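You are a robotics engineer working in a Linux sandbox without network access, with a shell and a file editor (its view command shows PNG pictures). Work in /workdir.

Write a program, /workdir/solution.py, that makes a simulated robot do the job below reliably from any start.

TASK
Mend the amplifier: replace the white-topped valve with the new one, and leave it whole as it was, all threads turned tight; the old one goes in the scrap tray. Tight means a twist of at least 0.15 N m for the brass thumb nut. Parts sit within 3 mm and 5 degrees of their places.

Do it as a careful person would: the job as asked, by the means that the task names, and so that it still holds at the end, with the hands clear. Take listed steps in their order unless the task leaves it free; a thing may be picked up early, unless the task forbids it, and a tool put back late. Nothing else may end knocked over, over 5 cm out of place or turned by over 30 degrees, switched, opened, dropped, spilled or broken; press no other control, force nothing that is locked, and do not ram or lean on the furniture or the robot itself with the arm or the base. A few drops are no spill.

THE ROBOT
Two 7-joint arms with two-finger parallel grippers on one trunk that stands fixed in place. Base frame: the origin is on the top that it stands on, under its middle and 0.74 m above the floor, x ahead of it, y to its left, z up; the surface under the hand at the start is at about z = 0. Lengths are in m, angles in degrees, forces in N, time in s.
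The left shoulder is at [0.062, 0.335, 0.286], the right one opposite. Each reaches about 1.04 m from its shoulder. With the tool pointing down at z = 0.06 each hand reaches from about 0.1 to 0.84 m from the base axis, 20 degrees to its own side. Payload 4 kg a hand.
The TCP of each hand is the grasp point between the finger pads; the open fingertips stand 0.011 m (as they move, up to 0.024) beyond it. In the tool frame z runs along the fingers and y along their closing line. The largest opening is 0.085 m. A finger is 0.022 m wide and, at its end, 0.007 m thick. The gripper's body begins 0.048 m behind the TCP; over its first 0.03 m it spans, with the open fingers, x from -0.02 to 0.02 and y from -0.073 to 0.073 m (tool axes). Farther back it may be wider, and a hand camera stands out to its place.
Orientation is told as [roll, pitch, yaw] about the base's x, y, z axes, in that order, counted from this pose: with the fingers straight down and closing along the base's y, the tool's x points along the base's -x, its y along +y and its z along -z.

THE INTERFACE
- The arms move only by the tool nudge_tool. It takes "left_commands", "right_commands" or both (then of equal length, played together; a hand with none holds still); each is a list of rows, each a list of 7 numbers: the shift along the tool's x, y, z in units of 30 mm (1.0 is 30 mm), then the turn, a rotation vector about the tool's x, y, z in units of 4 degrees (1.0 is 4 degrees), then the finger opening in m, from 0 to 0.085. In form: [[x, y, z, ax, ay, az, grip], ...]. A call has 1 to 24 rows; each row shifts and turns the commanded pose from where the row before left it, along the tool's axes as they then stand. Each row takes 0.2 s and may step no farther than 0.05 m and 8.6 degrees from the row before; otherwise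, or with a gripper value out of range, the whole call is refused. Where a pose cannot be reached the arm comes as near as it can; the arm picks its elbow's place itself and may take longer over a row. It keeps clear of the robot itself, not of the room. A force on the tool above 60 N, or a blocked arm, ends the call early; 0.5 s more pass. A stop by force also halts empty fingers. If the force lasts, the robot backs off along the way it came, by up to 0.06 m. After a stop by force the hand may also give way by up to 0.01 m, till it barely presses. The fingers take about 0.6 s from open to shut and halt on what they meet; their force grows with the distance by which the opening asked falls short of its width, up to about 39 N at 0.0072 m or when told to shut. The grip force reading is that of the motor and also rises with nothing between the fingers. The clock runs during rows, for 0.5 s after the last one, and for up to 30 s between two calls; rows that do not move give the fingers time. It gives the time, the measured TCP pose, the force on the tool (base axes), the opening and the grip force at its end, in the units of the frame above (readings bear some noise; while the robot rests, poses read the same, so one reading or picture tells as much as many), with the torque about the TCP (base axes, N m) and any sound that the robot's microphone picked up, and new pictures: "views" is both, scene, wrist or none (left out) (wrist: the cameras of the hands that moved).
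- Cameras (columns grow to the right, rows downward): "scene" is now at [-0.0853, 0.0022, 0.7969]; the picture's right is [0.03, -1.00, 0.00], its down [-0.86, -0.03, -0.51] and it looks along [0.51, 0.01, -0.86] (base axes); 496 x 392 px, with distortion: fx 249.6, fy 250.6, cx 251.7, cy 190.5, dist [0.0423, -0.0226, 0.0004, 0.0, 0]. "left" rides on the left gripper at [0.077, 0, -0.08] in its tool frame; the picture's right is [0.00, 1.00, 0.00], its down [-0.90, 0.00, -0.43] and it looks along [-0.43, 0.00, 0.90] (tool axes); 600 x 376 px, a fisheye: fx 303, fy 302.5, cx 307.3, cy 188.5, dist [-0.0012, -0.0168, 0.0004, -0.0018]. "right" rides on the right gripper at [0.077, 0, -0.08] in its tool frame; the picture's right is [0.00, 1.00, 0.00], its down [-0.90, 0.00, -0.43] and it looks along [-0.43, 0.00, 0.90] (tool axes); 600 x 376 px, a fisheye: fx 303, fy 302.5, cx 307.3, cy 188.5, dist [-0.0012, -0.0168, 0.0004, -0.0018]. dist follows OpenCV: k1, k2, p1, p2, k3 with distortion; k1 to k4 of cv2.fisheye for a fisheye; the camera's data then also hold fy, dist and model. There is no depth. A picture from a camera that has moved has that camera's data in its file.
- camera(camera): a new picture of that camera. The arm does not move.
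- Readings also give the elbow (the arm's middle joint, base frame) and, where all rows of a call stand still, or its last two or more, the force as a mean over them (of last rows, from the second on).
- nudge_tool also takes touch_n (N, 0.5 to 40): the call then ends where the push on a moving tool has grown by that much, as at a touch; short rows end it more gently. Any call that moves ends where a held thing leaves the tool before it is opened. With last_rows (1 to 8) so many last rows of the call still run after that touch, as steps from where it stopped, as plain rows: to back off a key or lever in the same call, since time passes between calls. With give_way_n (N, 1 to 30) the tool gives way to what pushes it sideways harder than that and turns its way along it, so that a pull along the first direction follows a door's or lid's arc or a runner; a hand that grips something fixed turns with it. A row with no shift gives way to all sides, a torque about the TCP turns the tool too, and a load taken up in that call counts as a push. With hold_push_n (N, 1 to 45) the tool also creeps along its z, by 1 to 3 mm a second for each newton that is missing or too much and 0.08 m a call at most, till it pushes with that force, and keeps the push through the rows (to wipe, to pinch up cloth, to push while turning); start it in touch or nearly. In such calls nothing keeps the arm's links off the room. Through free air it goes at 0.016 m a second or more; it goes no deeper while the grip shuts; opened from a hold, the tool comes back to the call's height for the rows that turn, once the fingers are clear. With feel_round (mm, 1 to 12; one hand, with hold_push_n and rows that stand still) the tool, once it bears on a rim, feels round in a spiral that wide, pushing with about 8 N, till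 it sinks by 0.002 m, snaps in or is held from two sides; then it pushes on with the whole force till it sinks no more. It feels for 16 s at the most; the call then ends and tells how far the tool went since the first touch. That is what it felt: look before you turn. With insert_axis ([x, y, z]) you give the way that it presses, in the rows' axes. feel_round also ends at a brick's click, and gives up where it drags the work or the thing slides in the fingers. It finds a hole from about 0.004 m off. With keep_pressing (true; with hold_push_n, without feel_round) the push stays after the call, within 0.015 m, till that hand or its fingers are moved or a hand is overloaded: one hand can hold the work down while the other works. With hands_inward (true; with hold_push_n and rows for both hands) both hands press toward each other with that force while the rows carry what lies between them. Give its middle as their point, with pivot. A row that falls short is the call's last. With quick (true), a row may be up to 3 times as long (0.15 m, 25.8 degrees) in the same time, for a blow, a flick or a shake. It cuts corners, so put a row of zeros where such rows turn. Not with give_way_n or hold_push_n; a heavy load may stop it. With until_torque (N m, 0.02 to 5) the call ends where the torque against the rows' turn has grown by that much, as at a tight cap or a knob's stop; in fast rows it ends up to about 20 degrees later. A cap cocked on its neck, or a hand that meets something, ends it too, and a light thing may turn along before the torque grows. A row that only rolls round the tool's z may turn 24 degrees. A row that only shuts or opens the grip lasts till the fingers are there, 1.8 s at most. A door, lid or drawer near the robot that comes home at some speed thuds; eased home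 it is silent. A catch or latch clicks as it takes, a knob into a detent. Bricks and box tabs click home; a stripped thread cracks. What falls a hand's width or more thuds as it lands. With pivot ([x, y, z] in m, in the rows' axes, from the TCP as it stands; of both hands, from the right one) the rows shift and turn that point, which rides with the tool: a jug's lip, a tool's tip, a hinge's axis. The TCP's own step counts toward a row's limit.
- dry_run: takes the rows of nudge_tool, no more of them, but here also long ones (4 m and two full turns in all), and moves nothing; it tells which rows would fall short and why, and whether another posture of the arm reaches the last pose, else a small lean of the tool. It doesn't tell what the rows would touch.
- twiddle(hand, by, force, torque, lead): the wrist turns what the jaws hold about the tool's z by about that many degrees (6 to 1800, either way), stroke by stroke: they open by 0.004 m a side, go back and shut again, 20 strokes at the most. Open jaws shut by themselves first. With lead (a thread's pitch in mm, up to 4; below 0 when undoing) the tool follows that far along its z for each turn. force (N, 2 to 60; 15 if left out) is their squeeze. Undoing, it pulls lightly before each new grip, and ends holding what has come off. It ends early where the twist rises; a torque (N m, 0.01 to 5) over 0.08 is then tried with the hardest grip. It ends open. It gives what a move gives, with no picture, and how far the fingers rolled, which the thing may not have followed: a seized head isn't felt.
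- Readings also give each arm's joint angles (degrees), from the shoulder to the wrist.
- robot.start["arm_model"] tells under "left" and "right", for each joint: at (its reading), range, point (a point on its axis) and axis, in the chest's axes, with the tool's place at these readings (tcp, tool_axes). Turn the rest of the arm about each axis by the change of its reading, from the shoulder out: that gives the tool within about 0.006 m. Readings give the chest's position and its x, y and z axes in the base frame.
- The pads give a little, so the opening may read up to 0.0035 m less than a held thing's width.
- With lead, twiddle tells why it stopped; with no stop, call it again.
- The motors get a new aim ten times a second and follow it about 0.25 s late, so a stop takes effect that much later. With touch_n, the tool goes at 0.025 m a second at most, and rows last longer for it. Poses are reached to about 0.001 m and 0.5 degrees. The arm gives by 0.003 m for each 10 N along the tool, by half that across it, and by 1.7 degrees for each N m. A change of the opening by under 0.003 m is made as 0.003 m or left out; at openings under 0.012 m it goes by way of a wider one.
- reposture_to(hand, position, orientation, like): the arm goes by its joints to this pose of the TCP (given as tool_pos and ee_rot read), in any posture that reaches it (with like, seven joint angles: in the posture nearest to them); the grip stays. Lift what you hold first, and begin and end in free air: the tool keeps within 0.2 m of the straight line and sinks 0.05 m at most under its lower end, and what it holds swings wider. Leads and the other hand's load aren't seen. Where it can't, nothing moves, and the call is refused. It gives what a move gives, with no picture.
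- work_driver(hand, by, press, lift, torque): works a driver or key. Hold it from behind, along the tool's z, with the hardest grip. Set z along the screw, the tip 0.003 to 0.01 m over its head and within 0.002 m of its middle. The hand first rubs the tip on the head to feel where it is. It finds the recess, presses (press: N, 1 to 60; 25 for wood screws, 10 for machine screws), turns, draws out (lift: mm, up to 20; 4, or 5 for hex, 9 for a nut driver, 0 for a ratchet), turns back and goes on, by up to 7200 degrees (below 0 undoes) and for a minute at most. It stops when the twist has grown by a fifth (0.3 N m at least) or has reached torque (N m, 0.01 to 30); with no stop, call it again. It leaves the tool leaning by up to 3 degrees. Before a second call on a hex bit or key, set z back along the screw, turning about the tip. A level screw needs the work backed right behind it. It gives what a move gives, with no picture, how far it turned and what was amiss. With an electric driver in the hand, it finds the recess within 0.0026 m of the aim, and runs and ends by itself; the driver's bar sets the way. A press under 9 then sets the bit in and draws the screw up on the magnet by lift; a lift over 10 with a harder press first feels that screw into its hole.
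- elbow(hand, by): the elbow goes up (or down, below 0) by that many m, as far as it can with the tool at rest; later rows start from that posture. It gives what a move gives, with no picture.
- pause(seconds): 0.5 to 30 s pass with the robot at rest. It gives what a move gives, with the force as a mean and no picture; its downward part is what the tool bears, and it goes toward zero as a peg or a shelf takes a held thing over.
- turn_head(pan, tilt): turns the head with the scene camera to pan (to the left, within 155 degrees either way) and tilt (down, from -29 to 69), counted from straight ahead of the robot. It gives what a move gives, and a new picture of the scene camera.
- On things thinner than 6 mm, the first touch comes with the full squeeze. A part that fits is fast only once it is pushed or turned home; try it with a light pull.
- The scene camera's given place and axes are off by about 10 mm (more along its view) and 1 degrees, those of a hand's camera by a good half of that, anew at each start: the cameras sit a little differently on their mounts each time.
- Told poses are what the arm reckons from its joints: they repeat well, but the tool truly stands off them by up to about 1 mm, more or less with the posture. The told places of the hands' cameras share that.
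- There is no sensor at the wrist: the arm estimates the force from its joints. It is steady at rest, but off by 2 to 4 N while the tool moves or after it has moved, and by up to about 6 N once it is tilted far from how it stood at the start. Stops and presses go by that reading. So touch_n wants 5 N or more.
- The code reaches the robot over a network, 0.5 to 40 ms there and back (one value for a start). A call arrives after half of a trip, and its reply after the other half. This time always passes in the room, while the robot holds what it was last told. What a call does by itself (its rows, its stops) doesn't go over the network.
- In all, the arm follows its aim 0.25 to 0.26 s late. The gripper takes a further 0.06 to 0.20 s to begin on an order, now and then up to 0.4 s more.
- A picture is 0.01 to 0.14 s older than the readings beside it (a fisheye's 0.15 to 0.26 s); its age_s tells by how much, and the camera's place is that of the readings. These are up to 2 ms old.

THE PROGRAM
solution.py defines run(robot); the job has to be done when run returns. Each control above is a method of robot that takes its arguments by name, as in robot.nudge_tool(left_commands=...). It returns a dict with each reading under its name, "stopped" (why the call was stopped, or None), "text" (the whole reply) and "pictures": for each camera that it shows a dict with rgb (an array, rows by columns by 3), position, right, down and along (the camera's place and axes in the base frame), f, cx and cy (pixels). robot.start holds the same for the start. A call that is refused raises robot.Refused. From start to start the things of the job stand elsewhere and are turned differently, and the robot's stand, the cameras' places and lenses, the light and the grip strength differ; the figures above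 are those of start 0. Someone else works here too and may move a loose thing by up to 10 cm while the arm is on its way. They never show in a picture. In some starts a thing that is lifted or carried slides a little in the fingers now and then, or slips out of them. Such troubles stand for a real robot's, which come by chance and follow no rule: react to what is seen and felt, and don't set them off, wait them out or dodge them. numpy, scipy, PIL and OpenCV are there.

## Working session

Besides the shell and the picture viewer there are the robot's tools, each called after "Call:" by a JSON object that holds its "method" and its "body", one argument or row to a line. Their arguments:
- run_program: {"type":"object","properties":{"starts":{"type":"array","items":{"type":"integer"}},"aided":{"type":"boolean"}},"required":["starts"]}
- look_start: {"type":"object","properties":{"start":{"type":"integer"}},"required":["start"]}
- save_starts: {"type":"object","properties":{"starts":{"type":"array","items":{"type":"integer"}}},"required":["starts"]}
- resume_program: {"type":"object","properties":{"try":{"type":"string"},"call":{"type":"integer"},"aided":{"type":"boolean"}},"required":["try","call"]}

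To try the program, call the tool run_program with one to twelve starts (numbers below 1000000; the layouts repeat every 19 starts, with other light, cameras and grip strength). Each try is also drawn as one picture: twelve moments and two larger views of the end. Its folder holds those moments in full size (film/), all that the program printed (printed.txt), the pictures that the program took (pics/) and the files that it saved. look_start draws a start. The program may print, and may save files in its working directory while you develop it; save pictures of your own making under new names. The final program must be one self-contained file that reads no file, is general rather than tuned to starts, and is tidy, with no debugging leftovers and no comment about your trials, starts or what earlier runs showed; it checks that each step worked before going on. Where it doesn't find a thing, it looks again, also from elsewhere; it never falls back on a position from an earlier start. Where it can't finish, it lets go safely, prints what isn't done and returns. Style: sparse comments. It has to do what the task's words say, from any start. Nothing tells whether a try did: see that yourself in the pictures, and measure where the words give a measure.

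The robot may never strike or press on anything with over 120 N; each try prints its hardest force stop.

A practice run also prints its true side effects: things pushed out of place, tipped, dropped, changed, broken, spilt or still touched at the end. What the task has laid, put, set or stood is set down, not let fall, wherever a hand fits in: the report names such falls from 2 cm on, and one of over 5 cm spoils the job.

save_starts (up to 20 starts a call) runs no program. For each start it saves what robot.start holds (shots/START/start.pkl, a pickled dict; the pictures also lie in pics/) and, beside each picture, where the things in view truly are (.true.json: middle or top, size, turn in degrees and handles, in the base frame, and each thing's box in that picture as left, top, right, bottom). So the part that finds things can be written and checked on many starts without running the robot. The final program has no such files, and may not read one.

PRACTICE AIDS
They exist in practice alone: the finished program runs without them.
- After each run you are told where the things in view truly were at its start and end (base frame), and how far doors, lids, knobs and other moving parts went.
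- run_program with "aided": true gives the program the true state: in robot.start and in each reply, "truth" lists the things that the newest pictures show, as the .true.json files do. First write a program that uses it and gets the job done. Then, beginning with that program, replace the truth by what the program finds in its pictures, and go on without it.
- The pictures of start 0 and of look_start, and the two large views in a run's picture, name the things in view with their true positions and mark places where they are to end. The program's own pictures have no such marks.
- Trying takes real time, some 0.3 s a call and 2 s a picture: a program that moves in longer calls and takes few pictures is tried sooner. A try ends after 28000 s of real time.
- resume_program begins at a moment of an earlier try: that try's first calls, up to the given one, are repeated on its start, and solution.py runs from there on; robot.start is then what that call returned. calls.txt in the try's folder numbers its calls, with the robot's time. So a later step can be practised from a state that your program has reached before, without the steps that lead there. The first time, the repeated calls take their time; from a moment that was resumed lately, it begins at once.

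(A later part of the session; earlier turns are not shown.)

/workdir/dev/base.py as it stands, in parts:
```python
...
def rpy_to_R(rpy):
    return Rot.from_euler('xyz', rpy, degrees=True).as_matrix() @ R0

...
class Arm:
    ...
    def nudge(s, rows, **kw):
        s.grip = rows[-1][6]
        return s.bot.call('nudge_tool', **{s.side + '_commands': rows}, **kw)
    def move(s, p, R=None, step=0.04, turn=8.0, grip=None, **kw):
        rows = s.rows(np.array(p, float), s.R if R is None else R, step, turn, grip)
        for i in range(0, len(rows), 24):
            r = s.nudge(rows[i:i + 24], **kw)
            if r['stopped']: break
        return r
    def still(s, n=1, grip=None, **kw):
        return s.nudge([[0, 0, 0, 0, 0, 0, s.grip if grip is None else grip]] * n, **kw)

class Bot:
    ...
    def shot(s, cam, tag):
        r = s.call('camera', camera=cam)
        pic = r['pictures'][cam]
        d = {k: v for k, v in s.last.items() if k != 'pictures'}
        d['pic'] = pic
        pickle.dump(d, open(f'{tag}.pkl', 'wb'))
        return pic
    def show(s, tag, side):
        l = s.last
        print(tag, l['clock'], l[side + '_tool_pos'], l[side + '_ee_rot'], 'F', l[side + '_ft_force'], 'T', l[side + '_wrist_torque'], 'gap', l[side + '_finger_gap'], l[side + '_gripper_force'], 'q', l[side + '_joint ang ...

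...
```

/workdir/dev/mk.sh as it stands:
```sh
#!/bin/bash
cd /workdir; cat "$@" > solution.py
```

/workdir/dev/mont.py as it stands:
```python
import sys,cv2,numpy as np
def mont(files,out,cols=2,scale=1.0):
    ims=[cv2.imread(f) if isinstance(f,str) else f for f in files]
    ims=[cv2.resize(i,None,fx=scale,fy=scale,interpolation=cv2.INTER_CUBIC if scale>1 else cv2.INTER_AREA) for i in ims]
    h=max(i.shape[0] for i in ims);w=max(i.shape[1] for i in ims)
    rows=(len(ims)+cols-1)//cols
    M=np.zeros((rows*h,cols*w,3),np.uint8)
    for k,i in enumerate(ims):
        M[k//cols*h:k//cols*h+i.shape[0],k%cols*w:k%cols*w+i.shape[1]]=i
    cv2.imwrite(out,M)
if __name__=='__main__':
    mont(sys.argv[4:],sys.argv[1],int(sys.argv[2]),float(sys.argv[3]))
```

```bash
cd /workdir; cat runs/003_start0/calls.txt | tr '\n' ';'; grep -v '^left\|^chest\|^head\|^{\|elbow' runs/003_start0/printed.txt | cut -c1-250; python3 - <<'E'
import sys; sys.path.insert(0,'dev')
from mont import *
import glob
f=sorted(glob.glob('runs/003_start0/pics/*right.png'))
ims=[cv2.rotate(cv2.imread(x),cv2.ROTATE_180) for x in f[1:]]
mont(ims[:6],'v/a.png',2,1)
E
```

```text
1 1.9 s nudge_tool;2 4.6 s nudge_tool;3 5.4 s nudge_tool;4 7.5 s nudge_tool;5 7.5 s camera;6 8.8 s nudge_tool;7 8.9 s camera;8 79.6 s twiddle;9 79.6 s camera;10 149.4 s twiddle;11 149.4 s camera;12 219.8 s twiddle;13 219.8 s camera;14 271.9 s twiddle;15 272.0 s camera;16 318.1 s twiddle;17 318.1 s camera;18 348.7 s twiddle;19 348.7 s camera;above 5.4 [0.3203, -0.01, 0.2116] [0.0, 0.0, 0.0] F [-1.0, -0.3, 0.3] T [0.04, -0.19, 0.13] gap 0.0408 0.0 q [44.1, 20.2, -8.8, 100.7, 3.5, 59.4, 125.8] STOP None
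down 7.5 [0.3212, -0.0097, 0.1716] [0.0, 0.1, 0.0] F [0.1, -0.1, 0.3] T [-0.05, 0.06, 0.11] gap 0.0408 0.0 q [45.6, 23.4, -6.8, 104.4, 3.3, 52.5, 126.1] STOP None
grip 8.8 [0.3212, -0.0093, 0.1718] [0.1, 0.1, 0.0] F [0.3, 1.0, 0.7] T [-0.03, 0.04, 0.13] gap 0.0248 38.5 q [45.5, 23.3, -6.9, 104.4, 3.3, 52.5, 126.1] STOP None
clock: 79.6
right_tool_pos: [0.3209, -0.0092, 0.1738]
right_ee_rot: [-0.2, -0.3, 0.2]
right_ft_force: [-0.2, 0.2, -0.6]
right_mean force: [-0.18, 0.21, -0.59]
right_wrist_torque: [-0.26, 0.03, 0.1]
right_finger_gap: 0.0381
right_gripper_force: 0.0
right_joint angles: [17.1, 31.9, -50.1, 103.2, 28.9, 58.5, 101.5]
fingers rolled: -720.0
strokes: 6
[{'name': 'brass thumb nut', 'centre': [0.321, -0.01, 0.153], 'size': [0.025, 0.025, 0.013], 'yaw': -90.0, 'tilt': 0, 'foot_top_z': [0.147, 0.16]}]
clock: 149.4
right_tool_pos: [0.3209, -0.0091, 0.1768]
right_ee_rot: [-0.2, -0.8, -0.2]
right_ft_force: [0.4, -0.2, 0.6]
right_mean force: [0.38, -0.25, 0.59]
right_wrist_torque: [0.11, -0.13, 0.06]
right_finger_gap: 0.0381
right_gripper_force: 0.1
right_joint angles: [15.7, 32.6, -53.1, 103.2, 30.9, 59.6, 99.1]
fingers rolled: -720.0
strokes: 6
[{'name': 'brass thumb nut', 'centre': [0.321, -0.01, 0.155], 'size': [0.025, 0.025, 0.013], 'yaw': -90.0, 'tilt': 0, 'foot_top_z': [0.148, 0.161]}]
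clock: 219.8
right_tool_pos: [0.3209, -0.0094, 0.1793]
right_ee_rot: [0.5, -1.0, 0.2]
right_ft_force: [-0.3, 0.0, -1.0]
right_mean force: [-0.31, -0.05, -1.01]
right_wrist_torque: [0.08, -0.18, 0.17]
right_finger_gap: 0.0381
right_gripper_force: 0.0
right_joint angles: [14.7, 32.1, -53.8, 103.7, 30.9, 59.0, 99.6]
fingers rolled: -720.0
strokes: 6
[{'name': 'brass thumb nut', 'centre': [0.321, -0.01, 0.156], 'size': [0.025, 0.025, 0.013], 'yaw': -90.0, 'tilt': 0, 'foot_top_z': [0.15, 0.163]}]
clock: 271.9
right_tool_pos: [0.3208, -0.009, 0.1813]
right_ee_rot: [1.0, -0.4, -45.8]
right_ft_force: [-0.4, -1.5, -1.1]
right_mean force: [-0.45, -1.6, -1.04]
right_wrist_torque: [0.01, -0.12, 0.27]
right_finger_gap: 0.0376
right_gripper_force: 0.0
right_joint angles: [19.0, 29.1, -46.2, 103.6, 25.5, 57.2, 58.7]
fingers rolled: -270.0
strokes: 6
stopped: it turns too hard, or the strokes slip, at about 0.49 N m
[{'name': 'brass thumb nut', 'centre': [0.321, -0.01, 0.156], 'size': [0.025, 0.025, 0.013], 'yaw': 179.0, 'tilt': 0, 'foot_top_z': [0.15, 0.163]}]
clock: 318.1
right_tool_pos: [0.3202, -0.009, 0.1834]
right_ee_rot: [1.3, -0.2, -44.4]
right_ft_force: [0.9, -0.2, -0.6]
right_mean force: [0.86, -0.1, -0.61]
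right_wrist_torque: [-0.03, 0.17, 0.06]
right_finger_gap: 0.0388
right_gripper_force: 0.1
right_joint angles: [18.8, 28.6, -46.2, 103.7, 25.0, 56.9, 60.4]
fingers rolled: -153.0
strokes: 6
stopped: it turns too hard, or the strokes slip, at about 0.48 N m
[{'name': 'brass thumb nut', 'centre': [0.321, -0.01, 0.156], 'size': [0.025, 0.025, 0.013], 'yaw': 179.0, 'tilt': 0, 'foot_top_z': [0.15, 0.163]}]
clock: 348.7
right_tool_pos: [0.3187, -0.0071, 0.1874]
right_ee_rot: [-1.1, -1.6, 45.3]
right_ft_force: [0.2, -0.7, 0.8]
right_mean force: [0.17, -0.63, 0.79]
right_wrist_torque: [0.17, -0.03, 0.19]
right_finger_gap: 0.0388
right_gripper_force: 0.2
right_joint angles: [9.1, 38.6, -68.6, 103.0, 41.4, 66.2, 134.0]
fingers rolled: -110.0
strokes: 4
stopped: it turns too hard, or the strokes slip, at about 0.48 N m
[{'name': 'brass thumb nut', 'centre': [0.321, -0.01, 0.156], 'size': [0.025, 0.025, 0.013], 'yaw': -177.0, 'tilt': 0, 'foot_top_z': [0.15, 0.163]}]
```

View /workdir/v/a.png

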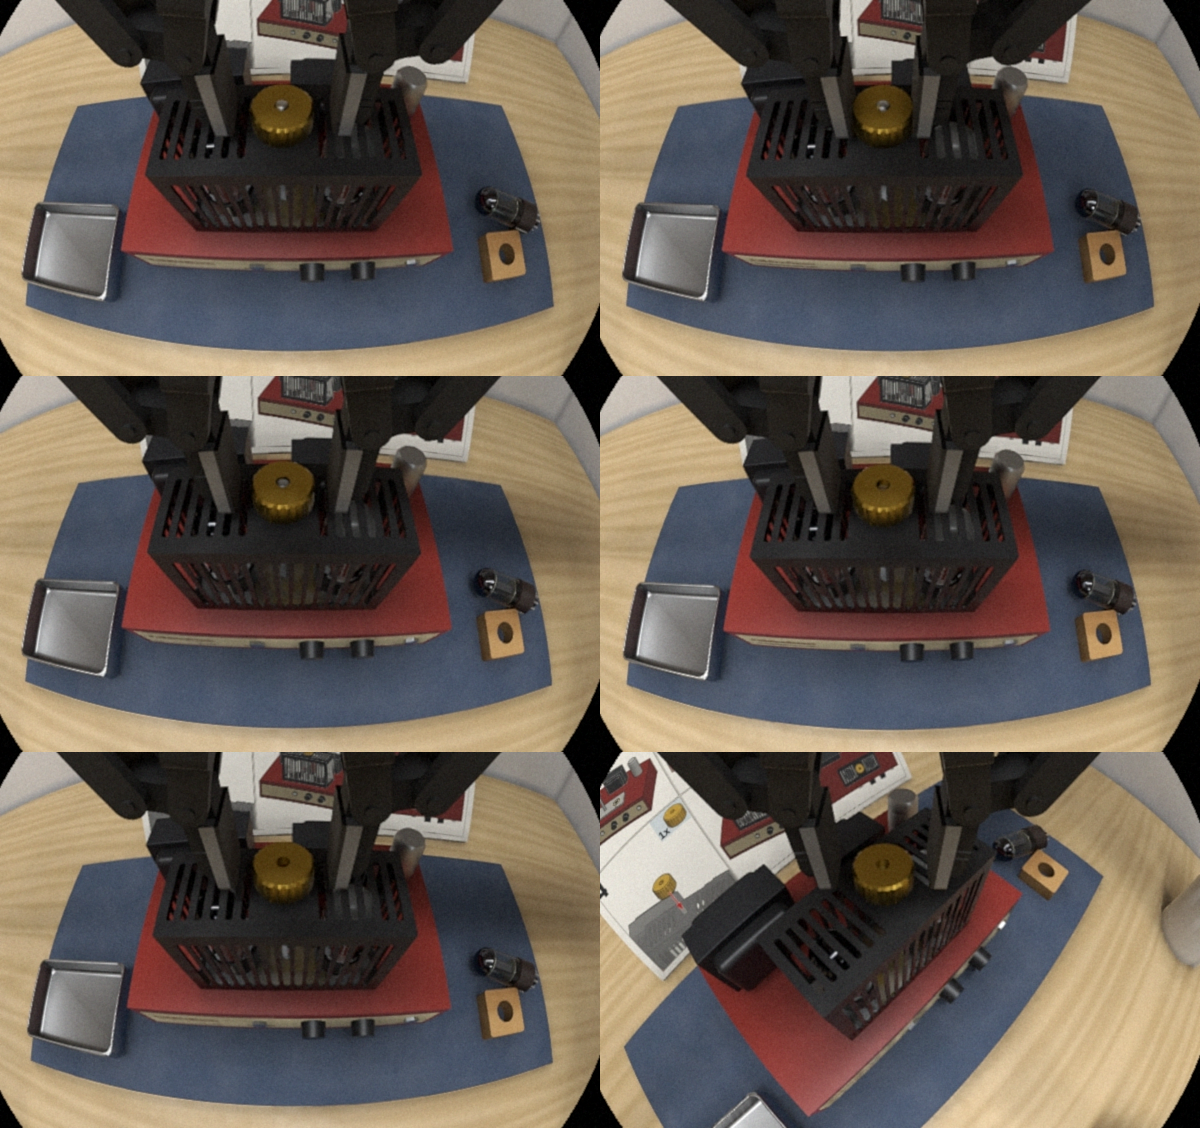

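```bash
cd /workdir; cat > dev/e3.py <<'E'
def run(robot):
    b = Bot(robot); a = b.Rt
    b.L.move([0.3, 0.33, 0.40])
    n = np.array([0.321, -0.010, 0.152])
    tgt = n + [0, 0, 0.06]; R = rpy_to_R([0, 0, 0])
    a.move(tgt, R, grip=0.036); b.show('a', 'right')
    for i in range(2):
        a.still(1); b.show('still', 'right')
    for i in range(3):
        a.move(tgt, R); b.show('corr', 'right')
    for i in range(5):
        a.nudge([[-0.01, 0, 0, 0, 0, 0, a.grip]]); b.show('+0.3mm', 'right')
    a.move(tgt, R); b.show('corr', 'right')
    for i in range(4):
        a.nudge([[0, 0, 0, 0, 0, 6, a.grip]] * 3); b.show('roll', 'right')
    z = 0.1715
    for k in range(9):
        a.move([n[0], n[1], z], rpy_to_R([0, 0, 72]), step=0.01); b.show('down', 'right')
        a.still(1, grip=0.0); b.show('grip', 'right')
        for j in range(4 if k > 5 else 1):
            m = 3 if k > 5 else 12
            r = a.nudge([[0, 0, 0, 0, 0, -6, 0.0]] * m, until_torque=0.4 if k else 1.0); b.show(f'turn{k}', 'right')
            if r['stopped']: break
        b.shot('right', f'tw{k}')
        print([t for t in b.last['truth'] if 'nut' in t['name']])
        if r['stopped']:
            print(r['text'])
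            for j in range(8):
                a.nudge([[0, 0, -0.001 / 0.03, 0, 0, 0, 0.0]]); b.show('pull', 'right')
            b.shot('right', f'end')
            print([t for t in b.last['truth'] if 'nut' in t['name']])
            break
        a.still(1, grip=0.036)
        a.nudge([[0, 0, 0, 0, 0, 6, a.grip]] * 12); b.show('back', 'right')
        z += 0.0006
E
dev/mk.sh dev/base.py dev/e3.py
```

```text
(no output)
```

Call:
{"method": "run_program", "body": {
  "starts": [0],
  "aided": true
}}

```text
start 0: the program ran to its end; ended at 58 s after 42 calls; force stops 0; side effects: cage nut is still touched; picture: runs/004_start0/film.png
truly, at the start (base frame, m): black valve cage middle [0.321, -0.01, 0.105], turned -90.0 degrees; valve middle [0.321, 0.024, 0.097], turned -90.0 degrees; valve middle [0.323, -0.225, 0.025], turned 68.0 degrees; brass thumb nut middle [0.321, -0.01, 0.152], turned -90.0 degrees; white-topped valve middle [0.321, -0.044, 0.097], turned -90.0 degrees; scrap tray top [0.285, 0.195, 0.013], turned -90.0 degrees; valve amplifier middle [0.349, -0.01, 0.084], turned -90.0 degrees; scrap tray middle [0.285, 0.195, 0.021], turned -90.0 degrees; blue parts board middle [0.345, -0.01, 0.013], turned -90.0 degrees; amplifier leaflet middle [0.6, -0.034, 0.133], turned -88.0 degrees
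truly, at the end (base frame, m): black valve cage middle [0.321, -0.01, 0.105], turned -90.0 degrees; valve middle [0.321, 0.024, 0.097], turned -90.0 degrees; valve middle [0.321, -0.225, 0.024], turned 143.0 degrees; brass thumb nut middle [0.321, -0.01, 0.153], turned 54.0 degrees; white-topped valve middle [0.321, -0.044, 0.097], turned -90.0 degrees; scrap tray top [0.285, 0.195, 0.013], turned -90.0 degrees; valve amplifier middle [0.349, -0.01, 0.084], turned -90.0 degrees; blue parts board middle [0.345, -0.01, 0.013], turned -90.0 degrees; scrap tray middle [0.285, 0.195, 0.021], turned -90.0 degrees; amplifier leaflet middle [0.6, -0.034, 0.133], turned -88.0 degrees
01, 0.153], 'size': [0.025, 0.025, 0.013], 'yaw': 50.0, 'tilt': 0, 'foot_top_z': [0.147, 0.16]}]
clock: 52.2
left_tool_pos: [0.3002, 0.3295, 0.3994]
left_ee_rot: [0.0, -0.1, 0.0]
left_ft_force: [-1.5, -0.1, 0.5]
left_wrist_torque: [-0.19, -0.47, -0.24]
left_finger_gap: 0.0852
left_gripper_force: 0.0
left_joint angles: [19.9, -11.1, 15.3, 98.9, 2.9, 91.7, 175.2]
left_elbow: [-0.0131, 0.362, 0.699]
right_tool_pos: [0.3203, -0.0098, 0.1739]
right_ee_rot: [0.3, 0.1, -0.2]
right_ft_force: [-1.3, 0.8, 0.1]
right_wrist_torque: [-0.12, 0.01, -0.03]
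right_finger_gap: 0.0257
right_gripper_force: 38.7
right_joint angles: [5.0, 55.7, -87.8, 103.2, 56.7, 80.5, 75.1]
right_elbow: [0.4039, -0.3119, 0.5279]
right joints allow a turn about the tool's z of: [360.0, -110.0]
chest position: [-0.0001, -0.0001, 0.2859]
chest axes: [[1.0, 0.0, 0.0], [0.0, 1.0, 0.0], [0.0, 0.0, 1.0]]
head pan, tilt: [1.6, 59.6]
stopped in row 12 (right hand): the torque grew by the amount asked; the commanded pose is now the measured one
pull 53.0 [0.3203, -0.0098, 0.1739] [0.3, 0.1, -0.3] F [-0.1, 1.3, -2.5] T [-0.11, 0.06, -0.07] gap 0.0257 38.9 q [5.0, 55.7, -87.7, 103.2, 56.7, 80.4, 75.0] STOP None
pull 53.7 [0.3203, -0.0098, 0.1739] [0.3, 0.1, -0.3] F [0.2, 1.0, -5.8] T [-0.12, 0.02, -0.05] gap 0.0257 38.7 q [5.0, 55.6, -87.7, 103.1, 56.6, 80.4, 75.0] STOP None
pull 54.5 [0.3203, -0.0098, 0.1739] [0.3, 0.1, -0.3] F [0.4, 1.4, -8.7] T [-0.11, 0.04, -0.06] gap 0.0257 38.9 q [5.0, 55.6, -87.7, 103.1, 56.6, 80.4, 75.0] STOP None
pull 55.2 [0.3203, -0.0098, 0.1739] [0.3, 0.2, -0.3] F [0.5, 1.8, -12.2] T [-0.07, 0.03, -0.08] gap 0.0257 39.0 q [5.0, 55.6, -87.7, 103.1, 56.6, 80.4, 75.0] STOP None
pull 56.0 [0.3203, -0.0098, 0.1739] [0.3, 0.2, -0.3] F [0.5, 1.7, -15.5] T [-0.1, 0.03, -0.07] gap 0.0257 38.7 q [5.0, 55.6, -87.7, 103.1, 56.6, 80.4, 75.0] STOP None
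pull 56.7 [0.3203, -0.0098, 0.1739] [0.3, 0.2, -0.3] F [0.5, 2.0, -18.6] T [-0.12, 0.05, -0.08] gap 0.0257 39.1 q [5.0, 55.6, -87.7, 103.1, 56.6, 80.4, 75.0] STOP None
pull 57.4 [0.3203, -0.0098, 0.1743] [0.3, 0.2, -0.4] F [0.5, 1.8, -20.5] T [-0.1, 0.02, -0.09] gap 0.0257 39.2 q [5.0, 55.6, -87.7, 103.1, 56.5, 80.4, 75.1] STOP None
pull 58.2 [0.3201, -0.0096, 0.1758] [0.4, 0.2, -0.4] F [0.3, 1.1, -19.4] T [-0.15, 0.02, -0.07] gap 0.0257 38.9 q [4.9, 55.4, -87.8, 103.0, 56.4, 80.5, 75.2] STOP None
[{'name': 'brass thumb nut', 'centre': [0.321, -0.01, 0.153], 'size': [0.025, 0.025, 0.013], 'yaw': 54.0, 'tilt': 0, 'foot_top_z': [0.147, 0.16]}]
```

```bash
cd /workdir; grep -v '^left\|^chest\|^head\|^{\|elbow' runs/004_start0/printed.txt | cut -c1-200 | sed 's/STOP None//; s/, /,/g'
```

```text
a 4.6 [0.3214,-0.011,0.2127] [0.0,0.0,0.0] F [-0.3,-0.4,0.1] T [0.02,-0.2,0.03] gap 0.0367 0.1 q [43.9,20.1,-8.7,100.6,3.4,59.5,126.1] 
still 6.1 [0.3205,-0.0099,0.2115] [0.0,0.0,-0.1] F [0.5,-0.8,0.5] T [0.06,-0.03,0.07] gap 0.0367 0.2 q [44.1,20.2,-8.8,100.7,3.5,59.3,125.8] 
still 6.9 [0.3204,-0.01,0.2115] [0.0,0.0,0.0] F [0.5,-0.7,0.5] T [0.05,-0.04,0.08] gap 0.0367 0.0 q [44.1,20.2,-8.8,100.7,3.5,59.4,125.9] 
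corr 7.6 [0.3213,-0.0103,0.2127] [0.0,0.0,0.0] F [0.3,-0.5,-0.5] T [0.04,-0.02,0.09] gap 0.0367 0.1 q [44.0,20.2,-8.8,100.5,3.4,59.6,126.0] 
corr 8.3 [0.3216,-0.0101,0.2115] [0.0,0.0,0.0] F [0.4,-0.4,-0.2] T [-0.1,0.06,0.15] gap 0.0367 0.0 q [44.0,20.3,-8.8,100.6,3.5,59.4,126.0] 
corr 9.1 [0.3205,-0.01,0.2127] [0.0,0.0,0.0] F [0.7,-0.3,-0.9] T [-0.15,0.25,0.19] gap 0.0367 0.0 q [44.1,20.1,-8.8,100.6,3.5,59.5,125.9] 
+0.3mm 9.8 [0.3206,-0.01,0.2126] [0.0,0.0,0.0] F [0.8,-0.3,-0.9] T [-0.15,0.26,0.2] gap 0.0367 0.0 q [44.1,20.1,-8.8,100.6,3.5,59.5,125.9] 
+0.3mm 10.6 [0.3215,-0.0102,0.2126] [0.0,0.0,0.0] F [0.6,0.3,-1.1] T [-0.22,0.23,0.19] gap 0.0367 0.0 q [44.0,20.2,-8.8,100.5,3.5,59.6,126.0] 
+0.3mm 11.3 [0.3215,-0.0102,0.2125] [0.0,0.0,0.0] F [0.7,0.3,-1.1] T [-0.21,0.24,0.17] gap 0.0367 0.1 q [44.0,20.2,-8.8,100.5,3.5,59.5,126.0] 
+0.3mm 12.0 [0.3215,-0.0102,0.2126] [0.0,0.0,0.0] F [0.6,0.3,-1.1] T [-0.2,0.22,0.19] gap 0.0367 0.1 q [44.0,20.2,-8.8,100.5,3.5,59.5,126.0] 
+0.3mm 12.8 [0.3215,-0.0102,0.2126] [0.0,0.0,0.0] F [0.6,0.3,-1.1] T [-0.22,0.24,0.19] gap 0.0367 0.1 q [44.0,20.2,-8.8,100.5,3.5,59.5,126.0] 
corr 13.5 [0.3213,-0.01,0.2115] [0.0,0.0,0.0] F [0.3,0.2,-0.2] T [-0.23,0.16,0.25] gap 0.0367 0.1 q [44.0,20.3,-8.8,100.6,3.5,59.4,125.9] 
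roll 14.9 [0.3214,-0.0099,0.2113] [0.2,0.2,-72.2] F [0.2,-0.7,-0.7] T [0.01,0.14,0.01] gap 0.0367 0.1 q [83.9,23.7,46.4,102.3,-19.4,62.0,77.1] 
roll 16.3 [0.321,-0.0096,0.2119] [0.1,0.1,-144.2] F [0.5,-0.3,-0.5] T [-0.16,0.14,0.09] gap 0.0367 0.1 q [101.3,51.5,96.2,102.5,-51.2,86.9,38.3] 
roll 18.0 [0.3215,-0.0096,0.2112] [0.1,0.3,143.8] F [0.4,-0.2,0.5] T [-0.08,0.12,0.39] gap 0.0367 0.0 q [98.5,64.6,109.8,102.4,-60.1,101.7,-24.5] 
roll 19.7 [0.3214,-0.0091,0.2115] [-0.2,-0.2,71.8] F [0.0,0.5,0.5] T [-0.01,-0.11,0.2] gap 0.0367 0.0 q [93.8,74.9,121.3,102.5,-66.5,115.4,-89.9] 
down 21.3 [0.321,-0.0106,0.1722] [0.1,0.2,72.0] F [0.6,-0.6,0.9] T [0.04,0.2,0.21] gap 0.0367 0.1 q [96.7,72.1,111.3,106.1,-65.9,104.4,-92.1] 
grip 22.4 [0.3215,-0.0106,0.1721] [0.0,0.2,72.0] F [2.2,-1.1,1.1] T [0.12,0.18,0.2] gap 0.0257 39.2 q [96.8,72.2,111.4,106.1,-66.0,104.4,-92.1] 
turn0 26.3 [0.3203,-0.0094,0.1732] [0.2,0.0,0.4] F [-2.8,-0.6,0.0] T [0.22,0.14,0.28] gap 0.0257 38.6 q [5.2,53.8,-85.4,103.1,55.1,78.4,77.1] 
[{'name': 'brass thumb nut','centre': [0.321,-0.01,0.152],'size': [0.025,0.025,0.013],'yaw': -161.0,'tilt': 0,'foot_top_z': [0.146,0.159]}]
back 31.4 [0.3215,-0.0102,0.1714] [-0.2,0.3,72.0] F [0.8,0.7,-0.4] T [-0.16,0.1,0.1] gap 0.0355 0.0 q [100.2,53.8,92.1,106.2,-54.2,82.0,-103.9] 
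down 32.1 [0.3208,-0.0105,0.1723] [0.6,0.0,72.2] F [0.8,1.8,-1.2] T [-0.4,0.01,0.13] gap 0.0355 0.0 q [99.8,53.3,91.7,106.3,-54.2,82.3,-103.4] 
grip 33.2 [0.3216,-0.0108,0.1726] [0.5,0.0,72.2] F [2.5,1.0,-0.4] T [-0.45,-0.04,0.07] gap 0.0257 38.0 q [99.7,53.3,91.8,106.2,-54.2,82.2,-103.4] 
turn1 37.3 [0.3201,-0.0094,0.1735] [0.3,0.2,0.1] F [-0.3,1.3,1.5] T [0.07,0.13,0.2] gap 0.0252 39.0 q [5.0,54.7,-86.5,103.1,55.7,79.2,76.3] 
[{'name': 'brass thumb nut','centre': [0.321,-0.01,0.153],'size': [0.025,0.025,0.013],'yaw': 121.0,'tilt': 0,'foot_top_z': [0.146,0.159]}]
back 42.4 [0.3206,-0.0099,0.1724] [0.3,0.0,72.1] F [0.2,-0.7,-0.2] T [-0.02,-0.01,0.18] gap 0.036 0.0 q [99.9,50.9,89.1,106.2,-52.3,79.5,-105.6] 
down 43.1 [0.3211,-0.0105,0.1729] [-0.1,-0.2,72.2] F [0.0,-0.5,-0.5] T [0.01,-0.04,0.35] gap 0.036 0.1 q [100.2,50.8,89.3,106.5,-52.2,79.0,-105.5] 
grip 44.2 [0.3213,-0.0108,0.1726] [0.0,-0.1,72.2] F [0.4,-0.7,-0.5] T [0.01,-0.03,0.34] gap 0.0257 38.9 q [100.2,50.8,89.3,106.5,-52.2,79.0,-105.4] 
turn2 52.2 [0.3203,-0.0098,0.1739] [0.3,0.1,-0.2] F [-1.3,0.8,0.1] T [-0.12,0.01,-0.03] gap 0.0257 38.7 q [5.0,55.7,-87.8,103.2,56.7,80.5,75.1] STOP stopped in row 12 (right hand): the t
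[{'name': 'brass thumb nut','centre': [0.321,-0.01,0.153],'size': [0.025,0.025,0.013],'yaw': 50.0,'tilt': 0,'foot_top_z': [0.147,0.16]}]
clock: 52.2
right_tool_pos: [0.3203,-0.0098,0.1739]
right_ee_rot: [0.3,0.1,-0.2]
right_ft_force: [-1.3,0.8,0.1]
right_wrist_torque: [-0.12,0.01,-0.03]
right_finger_gap: 0.0257
right_gripper_force: 38.7
right_joint angles: [5.0,55.7,-87.8,103.2,56.7,80.5,75.1]
right joints allow a turn about the tool's z of: [360.0,-110.0]
stopped in row 12 (right hand): the torque grew by the amount asked; the commanded pose is now the measured one
pull 53.0 [0.3203,-0.0098,0.1739] [0.3,0.1,-0.3] F [-0.1,1.3,-2.5] T [-0.11,0.06,-0.07] gap 0.0257 38.9 q [5.0,55.7,-87.7,103.2,56.7,80.4,75.0] 
pull 53.7 [0.3203,-0.0098,0.1739] [0.3,0.1,-0.3] F [0.2,1.0,-5.8] T [-0.12,0.02,-0.05] gap 0.0257 38.7 q [5.0,55.6,-87.7,103.1,56.6,80.4,75.0] 
pull 54.5 [0.3203,-0.0098,0.1739] [0.3,0.1,-0.3] F [0.4,1.4,-8.7] T [-0.11,0.04,-0.06] gap 0.0257 38.9 q [5.0,55.6,-87.7,103.1,56.6,80.4,75.0] 
pull 55.2 [0.3203,-0.0098,0.1739] [0.3,0.2,-0.3] F [0.5,1.8,-12.2] T [-0.07,0.03,-0.08] gap 0.0257 39.0 q [5.0,55.6,-87.7,103.1,56.6,80.4,75.0] 
pull 56.0 [0.3203,-0.0098,0.1739] [0.3,0.2,-0.3] F [0.5,1.7,-15.5] T [-0.1,0.03,-0.07] gap 0.0257 38.7 q [5.0,55.6,-87.7,103.1,56.6,80.4,75.0] 
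pull 56.7 [0.3203,-0.0098,0.1739] [0.3,0.2,-0.3] F [0.5,2.0,-18.6] T [-0.12,0.05,-0.08] gap 0.0257 39.1 q [5.0,55.6,-87.7,103.1,56.6,80.4,75.0] 
pull 57.4 [0.3203,-0.0098,0.1743] [0.3,0.2,-0.4] F [0.5,1.8,-20.5] T [-0.1,0.02,-0.09] gap 0.0257 39.2 q [5.0,55.6,-87.7,103.1,56.5,80.4,75.1] 
pull 58.2 [0.3201,-0.0096,0.1758] [0.4,0.2,-0.4] F [0.3,1.1,-19.4] T [-0.15,0.02,-0.07] gap 0.0257 38.9 q [4.9,55.4,-87.8,103.0,56.4,80.5,75.2] 
[{'name': 'brass thumb nut','centre': [0.321,-0.01,0.153],'size': [0.025,0.025,0.013],'yaw': 54.0,'tilt': 0,'foot_top_z': [0.147,0.16]}]
```

```bash
cd /workdir; cat > dev/base.py <<'E'
import numpy as np, cv2, pickle, os
from scipy.spatial.transform import Rotation as Rot

R0 = np.diag([-1.0, 1.0, -1.0])
UP = np.array([0, 0, 1.0])

def rpy_to_R(rpy):
    return Rot.from_euler('xyz', rpy, degrees=True).as_matrix() @ R0

def R_to_rpy(R):
    return Rot.from_matrix(R @ R0.T).as_euler('xyz', degrees=True)

def down(yaw): return rpy_to_R([0, 0, yaw])

class Arm:
    def __init__(s, bot, side):
        s.bot, s.side = bot, side
        s.grip = 0.0 if bot.last[side + '_gripper_force'] > 10 else min(0.085, bot.last[side + '_finger_gap'])
        s.sync()
    def sync(s): s.cp, s.cR = s.p, s.R
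    @property
    def p(s): return np.array(s.bot.last[s.side + '_tool_pos'])
    @property
    def R(s): return rpy_to_R(s.bot.last[s.side + '_ee_rot'])
    @property
    def F(s): return np.array(s.bot.last[s.side + '_ft_force'])
    @property
    def gap(s): return s.bot.last[s.side + '_finger_gap']
    def rows(s, p, R, step=0.04, turn=8.0, grip=None):
        p0, Ra = s.cp, s.cR
        g = s.grip if grip is None else grip
        rv = Rot.from_matrix(Ra.T @ R).as_rotvec()
        n = max(1, int(np.ceil(np.linalg.norm(p - p0) / step)), int(np.ceil(np.degrees(np.linalg.norm(rv)) / turn)))
        out = []
        for i in range(n):
            Ri = Ra @ Rot.from_rotvec(rv * i / n).as_matrix()
            out.append([*(Ri.T @ (p - p0) / n / 0.03), *(np.degrees(rv) / n / 4), g])
        return [[float(v) for v in r] for r in out]
    def nudge(s, rows, **kw):
        s.grip = rows[-1][6]
        r = s.bot.call('nudge_tool', **{s.side + '_commands': rows}, **kw)
        if r['stopped'] or 'hold_push_n' in kw or 'give_way_n' in kw:
            s.sync()
        else:
            for w in rows:
                s.cp = s.cp + s.cR @ np.array(w[:3]) * 0.03
                s.cR = s.cR @ Rot.from_rotvec(np.radians(4) * np.array(w[3:6])).as_matrix()
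        return r
    def move(s, p, R=None, step=0.04, turn=8.0, grip=None, **kw):
        rows = s.rows(np.array(p, float), s.cR if R is None else R, step, turn, grip)
        for i in range(0, len(rows), 24):
            r = s.nudge(rows[i:i + 24], **kw)
            if r['stopped']: break
        return r
    def by(s, d, **kw): return s.move(s.cp + np.array(d), **kw)
    def still(s, n=1, grip=None, **kw):
        return s.nudge([[0, 0, 0, 0, 0, 0, s.grip if grip is None else grip]] * n, **kw)
    def roll(s, deg, rate=24, **kw):
        n = int(np.ceil(abs(deg) / rate))
        return s.nudge([[0, 0, 0, 0, 0, deg / n / 4, s.grip]] * n, **kw)
    def show(s, tag): s.bot.show(tag, s.side)
    def shot(s, tag): return s.bot.shot(s.side, tag)

class Bot:
    def __init__(s, robot):
        s.robot, s.last, s.n = robot, dict(robot.start), 0
        s.L, s.Rt = Arm(s, 'left'), Arm(s, 'right')
    def call(s, name, **kw):
        r = getattr(s.robot, name)(**kw)
        s.n += 1
        s.last.update(r); s.reply = r
        return r
    def shot(s, cam, tag):
        r = s.call('camera', camera=cam)
        pic = r['pictures'][cam]
        d = {k: v for k, v in s.last.items() if k != 'pictures'}
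        d['pic'] = pic
        pickle.dump(d, open(f'{tag}.pkl', 'wb'))
        return pic
    def show(s, tag, side):
        l = s.last
        f = lambda v, k=1, d=1: '[' + ','.join(f'{x * k:.{d}f}' for x in v) + ']'
        extra = [x for x in l['text'].split('\n') if not x.startswith(('left_', 'right_', 'chest', 'head', 'clock')) and 'joints allow' not in x]
        print(s.n, tag, l['clock'], f(l[side + '_tool_pos'], 1000), f(l[side + '_ee_rot']), 'F', f(l[side + '_ft_force']), 'T', f(l[side + '_wrist_torque'], 1, 2), 'gap', round(l[side + '_finger_gap'] * 1000, 1), l[side + '_gripper_force'], 'q7', l[side + '_joint angles'][6], ' | '.join(extra))
    def tr(s, *names):
        for t in s.last.get('truth', []):
            if any(n in t['name'] for n in names) and 'centre' in t:
                print('    T', t['name'], t['centre'], t['yaw'], t['tilt'], t['foot_top_z'])
E
cat > dev/e4.py <<'E'
def run(robot):
    b = Bot(robot); a = b.Rt
    b.L.move([0.3, 0.33, 0.40])
    n = np.array([0.321, -0.010, 0.152])
    a.move(n + [0, 0, 0.06], down(0), grip=0.036)
    print(robot.dry_run(right_commands=[[0,0,0,0,0,0,0.036]])['text'])
    z = 0.1715
    a.move([n[0], n[1], z], step=0.01); a.show('down')
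    for k in range(7):
        a.roll(300); a.show('back')
        a.still(1, grip=0.0)
        a.roll(-300); a.show(f'turn{k}')
        a.shot(f'tw{k}'); b.tr('nut')
        a.still(1, grip=0.036)
        a.by([0, 0, 0.0006])
    a.roll(300); a.still(1, grip=0.0); a.show('grip')
    a.by([0, 0, 0.001]); a.show('pull')
    for j in range(10):
        a.roll(-30); a.show('turn'); a.shot(f'f{j}'); b.tr('nut')
    for j in range(6):
        a.by([0, 0, 0.001]); a.show('pull')
    a.shot('end'); b.tr('nut')
E
dev/mk.sh dev/base.py dev/e4.py
```

```text
(no output)
```

Call:
{"method": "run_program", "body": {
  "starts": [0],
  "aided": true
}}

```text
start 0: the program ran to its end; ended at 112 s after 76 calls; force stops 0; side effects: cage nut is still touched; picture: runs/005_start0/film.png
truly, at the start (base frame, m): black valve cage middle [0.321, -0.01, 0.105], turned -90.0 degrees; valve middle [0.321, 0.024, 0.097], turned -90.0 degrees; valve middle [0.323, -0.225, 0.025], turned 68.0 degrees; brass thumb nut middle [0.321, -0.01, 0.152], turned -90.0 degrees; white-topped valve middle [0.321, -0.044, 0.097], turned -90.0 degrees; scrap tray top [0.285, 0.195, 0.013], turned -90.0 degrees; valve amplifier middle [0.349, -0.01, 0.084], turned -90.0 degrees; scrap tray middle [0.285, 0.195, 0.021], turned -90.0 degrees; blue parts board middle [0.345, -0.01, 0.013], turned -90.0 degrees; amplifier leaflet middle [0.6, -0.034, 0.133], turned -88.0 degrees
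truly, at the end (base frame, m): black valve cage middle [0.321, -0.01, 0.105], turned -90.0 degrees; valve middle [0.321, 0.024, 0.097], turned -90.0 degrees; valve middle [0.32, -0.225, 0.024], turned 147.0 degrees; brass thumb nut middle [0.321, -0.01, 0.163], turned 151.0 degrees; white-topped valve middle [0.321, -0.044, 0.097], turned -90.0 degrees; scrap tray top [0.285, 0.195, 0.013], turned -90.0 degrees; valve amplifier middle [0.349, -0.01, 0.084], turned -90.0 degrees; blue parts board middle [0.345, -0.01, 0.013], turned -90.0 degrees; scrap tray middle [0.285, 0.195, 0.021], turned -90.0 degrees; amplifier leaflet middle [0.6, -0.034, 0.133], turned -88.0 degrees
4.8 39.2 q7 -113.2 
49 turn 96.5 [321.4,-10.9,175.6] [-0.1,0.0,90.1] F [2.9,1.4,-3.7] T [-0.17,0.09,0.03] gap 24.8 38.5 q7 -95.7 
    T brass thumb nut [0.321, -0.01, 0.156] -119.0 0 [0.15, 0.163]
51 turn 98.2 [321.1,-10.7,176.0] [-0.4,0.0,119.8] F [3.1,-0.2,-0.4] T [-0.22,-0.01,0.19] gap 24.8 38.6 q7 -81.0 
    T brass thumb nut [0.32, -0.01, 0.157] -90.0 0 [0.15, 0.163]
53 turn 99.2 [321.2,-10.3,175.7] [0.0,0.3,150.1] F [3.3,0.0,-0.6] T [-0.06,0.06,-0.01] gap 24.8 38.7 q7 -64.7 
    T brass thumb nut [0.32, -0.01, 0.156] -59.0 0 [0.15, 0.163]
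55 turn 100.2 [321.3,-9.8,176.1] [-0.1,0.1,179.9] F [3.2,1.7,-1.5] T [-0.09,-0.10,0.20] gap 24.8 38.7 q7 -45.9 
    T brass thumb nut [0.32, -0.01, 0.157] -30.0 0 [0.15, 0.163]
57 turn 101.3 [321.1,-9.4,176.2] [-0.1,0.2,-150.2] F [3.4,0.9,-1.3] T [-0.10,-0.10,0.17] gap 24.8 38.5 q7 -27.5 
    T brass thumb nut [0.32, -0.01, 0.157] 0.0 0 [0.15, 0.163]
59 turn 102.3 [320.6,-9.3,176.8] [0.1,0.2,-120.3] F [2.9,1.2,-1.3] T [-0.04,-0.15,0.19] gap 24.8 39.0 q7 -9.8 
    T brass thumb nut [0.32, -0.01, 0.157] 30.0 0 [0.15, 0.164]
61 turn 103.3 [320.4,-9.4,176.6] [0.2,0.4,-90.0] F [1.1,2.2,-0.2] T [-0.05,-0.03,0.07] gap 24.8 39.2 q7 11.9 
    T brass thumb nut [0.32, -0.011, 0.157] 60.0 0 [0.15, 0.163]
63 turn 104.3 [320.3,-9.6,176.6] [0.1,0.4,-59.8] F [1.1,2.8,-0.3] T [0.04,0.00,0.14] gap 24.8 38.8 q7 35.8 
    T brass thumb nut [0.321, -0.011, 0.157] 91.0 0 [0.15, 0.163]
65 turn 105.3 [320.0,-9.8,176.1] [0.3,0.1,-29.7] F [0.1,4.5,0.3] T [-0.15,0.13,0.04] gap 24.8 39.3 q7 58.5 
    T brass thumb nut [0.321, -0.011, 0.157] 121.0 0 [0.15, 0.163]
67 turn 106.4 [319.9,-10.0,176.0] [0.0,-0.1,0.0] F [0.2,1.5,0.4] T [-0.02,0.00,0.06] gap 24.8 38.3 q7 82.2 
    T brass thumb nut [0.321, -0.011, 0.156] 150.0 0 [0.15, 0.163]
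69 pull 107.9 [320.3,-9.6,177.8] [0.1,0.0,0.0] F [-1.1,0.7,-1.4] T [-0.08,0.09,-0.01] gap 24.8 39.3 q7 82.5 
70 pull 108.6 [320.4,-10.1,178.5] [0.1,0.0,-0.1] F [-0.2,0.5,-2.0] T [-0.11,0.05,0.00] gap 24.8 38.6 q7 82.4 
71 pull 109.4 [320.4,-10.1,179.5] [0.0,-0.1,0.0] F [0.1,0.2,-1.9] T [-0.12,0.04,-0.03] gap 24.8 39.0 q7 82.5 
72 pull 110.1 [320.3,-9.9,180.4] [0.0,-0.1,0.0] F [0.5,0.4,-1.7] T [-0.16,0.01,-0.10] gap 24.8 38.9 q7 82.5 
73 pull 110.9 [320.3,-9.9,181.2] [0.0,-0.1,0.0] F [0.6,0.8,-1.8] T [-0.19,0.05,-0.07] gap 24.8 38.8 q7 82.6 
74 pull 111.6 [320.5,-9.8,182.4] [0.1,0.1,0.0] F [-1.2,0.2,-2.0] T [-0.08,0.20,0.05] gap 24.8 39.2 q7 82.9 
    T brass thumb nut [0.321, -0.01, 0.163] 151.0 0 [0.156, 0.169]
```

```bash
cd /workdir; head -45 runs/005_start0/printed.txt | cut -c1-250
```

```text
every row is in reach
3 down 6.2 [320.9,-10.9,171.4] [0.0,0.1,0.0] F [0.2,0.0,0.9] T [-0.11,0.09,0.12] gap 36.7 0.1 q7 126.2 
4 back 11.1 [320.8,-10.8,171.8] [-0.2,0.2,59.6] F [0.3,-0.2,0.5] T [-0.15,0.15,0.10] gap 36.7 0.1 q7 -113.4 
6 turn0 17.4 [320.0,-9.6,172.8] [0.2,-0.1,0.2] F [-0.9,3.1,1.7] T [-0.19,0.10,0.13] gap 24.8 38.7 q7 74.3 
    T brass thumb nut [0.321, -0.01, 0.152] -150.0 0 [0.146, 0.159]
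10 back 23.4 [320.7,-9.9,172.5] [-0.3,0.1,59.7] F [-0.4,0.5,0.2] T [-0.10,0.01,0.24] gap 36.0 0.0 q7 -116.3 
12 turn1 28.8 [320.2,-9.7,173.4] [0.2,-0.2,0.2] F [0.2,3.1,1.1] T [-0.18,-0.08,0.15] gap 24.8 39.1 q7 77.0 
    T brass thumb nut [0.321, -0.01, 0.153] 150.0 0 [0.146, 0.159]
16 back 35.0 [320.8,-9.8,172.4] [-0.1,-0.1,59.9] F [1.4,0.6,0.3] T [-0.15,0.12,0.15] gap 36.0 0.1 q7 -114.1 
18 turn2 40.5 [320.4,-9.6,173.7] [0.2,-0.2,0.4] F [0.1,2.4,-0.3] T [-0.20,0.18,0.01] gap 24.8 39.0 q7 77.3 
    T brass thumb nut [0.321, -0.01, 0.154] 91.0 0 [0.147, 0.16]
22 back 46.7 [320.9,-10.3,173.5] [-0.2,0.1,59.8] F [-1.0,0.5,0.1] T [-0.29,-0.19,0.11] gap 36.0 0.1 q7 -114.5 
24 turn3 51.9 [320.4,-9.6,174.5] [0.2,-0.3,0.2] F [-0.4,2.8,1.4] T [0.04,-0.10,0.05] gap 24.8 39.3 q7 76.9 
    T brass thumb nut [0.321, -0.01, 0.154] 30.0 0 [0.148, 0.161]
28 back 58.1 [320.7,-10.1,174.4] [-0.3,0.0,59.8] F [-0.2,1.0,-1.2] T [-0.22,-0.03,0.18] gap 36.0 0.0 q7 -115.6 
30 turn4 63.6 [319.7,-9.7,175.1] [0.2,0.0,0.1] F [-1.2,0.9,1.6] T [0.01,0.15,0.02] gap 24.8 39.1 q7 74.2 
    T brass thumb nut [0.321, -0.01, 0.155] -29.0 0 [0.148, 0.161]
34 back 69.8 [320.5,-9.9,174.7] [-0.3,0.1,59.9] F [0.5,-0.1,-1.2] T [-0.14,0.03,0.18] gap 36.0 0.1 q7 -113.0 
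36 turn5 75.1 [320.2,-9.8,175.8] [0.2,-0.1,0.6] F [-2.4,2.0,1.9] T [-0.18,-0.12,0.02] gap 24.8 38.8 q7 77.5 
    T brass thumb nut [0.321, -0.01, 0.155] -89.0 0 [0.149, 0.162]
40 back 81.3 [321.0,-10.2,175.0] [-0.1,0.1,59.6] F [-0.6,-0.4,0.0] T [0.02,0.00,0.17] gap 36.0 0.1 q7 -116.1 
42 turn6 86.8 [320.6,-9.6,176.3] [0.3,-0.1,0.2] F [-0.6,2.3,0.9] T [-0.11,0.04,0.16] gap 24.8 38.7 q7 74.1 
    T brass thumb nut [0.321, -0.01, 0.156] -150.0 0 [0.15, 0.163]
47 grip 94.0 [321.1,-10.9,175.5] [-0.1,0.2,60.0] F [0.7,0.8,1.3] T [-0.31,0.03,0.12] gap 24.8 38.6 q7 -113.2 
48 pull 95.5 [321.1,-10.9,175.5] [-0.1,0.2,60.0] F [1.0,1.5,-1.8] T [-0.31,-0.01,0.12] gap 24.8 39.2 q7 -113.2 
49 turn 96.5 [321.4,-10.9,175.6] [-0.1,0.0,90.1] F [2.9,1.4,-3.7] T [-0.17,0.09,0.03] gap 24.8 38.5 q7 -95.7 
    T brass thumb nut [0.321, -0.01, 0.156] -119.0 0 [0.15, 0.163]
51 turn 98.2 [321.1,-10.7,176.0] [-0.4,0.0,119.8] F [3.1,-0.2,-0.4] T [-0.22,-0.01,0.19] gap 24.8 38.6 q7 -81.0 
    T brass thumb nut [0.32, -0.01, 0.157] -90.0 0 [0.15, 0.163]
53 turn 99.2 [321.2,-10.3,175.7] [0.0,0.3,150.1] F [3.3,0.0,-0.6] T [-0.06,0.06,-0.01] gap 24.8 38.7 q7 -64.7 
    T brass thumb nut [0.32, -0.01, 0.156] -59.0 0 [0.15, 0.163]
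55 turn 100.2 [321.3,-9.8,176.1] [-0.1,0.1,179.9] F [3.2,1.7,-1.5] T [-0.09,-0.10,0.20] gap 24.8 38.7 q7 -45.9 
    T brass thumb nut [0.32, -0.01, 0.157] -30.0 0 [0.15, 0.163]
57 turn 101.3 [321.1,-9.4,176.2] [-0.1,0.2,-150.2] F [3.4,0.9,-1.3] T [-0.10,-0.10,0.17] gap 24.8 38.5 q7 -27.5 
    T brass thumb nut [0.32, -0.01, 0.157] 0.0 0 [0.15, 0.163]
59 turn 102.3 [320.6,-9.3,176.8] [0.1,0.2,-120.3] F [2.9,1.2,-1.3] T [-0.04,-0.15,0.19] gap 24.8 39.0 q7 -9.8 
    T brass thumb nut [0.32, -0.01, 0.157] 30.0 0 [0.15, 0.164]
61 turn 103.3 [320.4,-9.4,176.6] [0.2,0.4,-90.0] F [1.1,2.2,-0.2] T [-0.05,-0.03,0.07] gap 24.8 39.2 q7 11.9 
    T brass thumb nut [0.32, -0.011, 0.157] 60.0 0 [0.15, 0.163]
63 turn 104.3 [320.3,-9.6,176.6] [0.1,0.4,-59.8] F [1.1,2.8,-0.3] T [0.04,0.00,0.14] gap 24.8 38.8 q7 35.8 
    T brass thumb nut [0.321, -0.011, 0.157] 91.0 0 [0.15, 0.163]
65 turn 105.3 [320.0,-9.8,176.1] [0.3,0.1,-29.7] F [0.1,4.5,0.3] T [-0.15,0.13,0.04] gap 24.8 39.3 q7 58.5 
    T brass thumb nut [0.321, -0.011, 0.157] 121.0 0 [0.15, 0.163]
67 turn 106.4 [319.9,-10.0,176.0] [0.0,-0.1,0.0] F [0.2,1.5,0.4] T [-0.02,0.00,0.06] gap 24.8 38.3 q7 82.2 
    T brass thumb nut [0.321, -0.011, 0.156] 150.0 0 [0.15, 0.163]
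```

```bash
cd /workdir; cat > dev/e5.py <<'E'
def run(robot):
    b = Bot(robot); a = b.Rt
    n = np.array([0.321, -0.010, 0.152])
    a.by([0, 0, 0.012], step=0.003); a.show('up')
    a.by([0, 0, 0.03]); a.shot('nut_up'); b.tr('nut')
    a.move([n[0] + 0.09, n[1] - 0.19, 0.22])
    a.move([n[0] + 0.09, n[1] - 0.19, 0.045]); a.show('low')
    a.by([0, 0, -0.02], step=0.002, touch_n=6); a.show('touch')
    a.still(1, grip=0.036); a.by([0, 0, 0.04]); a.shot('nut_set'); b.tr('nut')
    a.move([a.cp[0], a.cp[1], 0.23], grip=0.066)
    a.move([n[0], n[1], 0.21], down(-90)); a.shot('cage0')
    a.move([n[0], n[1], 0.147], step=0.01, touch_n=8); a.show('cage down'); a.shot('cage1')
    a.still(1, grip=0.0); a.show('cage grip')
    a.by([0, 0, 0.02], step=0.004); a.show('lift')
    a.by([0, 0, 0.09], step=0.01); a.show('lift'); a.shot('cage2'); b.tr('cage')
    a.move([n[0] + 0.08, n[1] + 0.205, a.cp[2]]); a.show('over')
    a.move([n[0] + 0.08, n[1] + 0.205, 0.10]); a.show('low')
    a.by([0, 0, -0.02], step=0.002, touch_n=6); a.show('touch')
    a.still(1, grip=0.066); a.by([0, 0, 0.05]); a.shot('cage3'); b.tr('cage')
    a.move([a.cp[0], a.cp[1], 0.23])
    a.move([n[0], n[1], 0.21], down(0), grip=0.085); a.shot('open0')
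    a.move([n[0], n[1] - 0.034, 0.19], down(-90), grip=0.044); a.shot('open1')
    a.move([n[0], n[1] - 0.034, 0.122], step=0.01, touch_n=8); a.show('valve down'); a.shot('open2')
    a.still(1, grip=0.0); a.show('valve grip')
    for i in range(10):
        a.by([0, 0, 0.002]); a.show('pull')
    a.shot('pull'); b.tr('white', 'ampl')
    a.by([0, 0, 0.08], step=0.01); a.shot('out'); b.tr('white')
E
dev/mk.sh dev/base.py dev/e5.py
```

```text
(no output)
```

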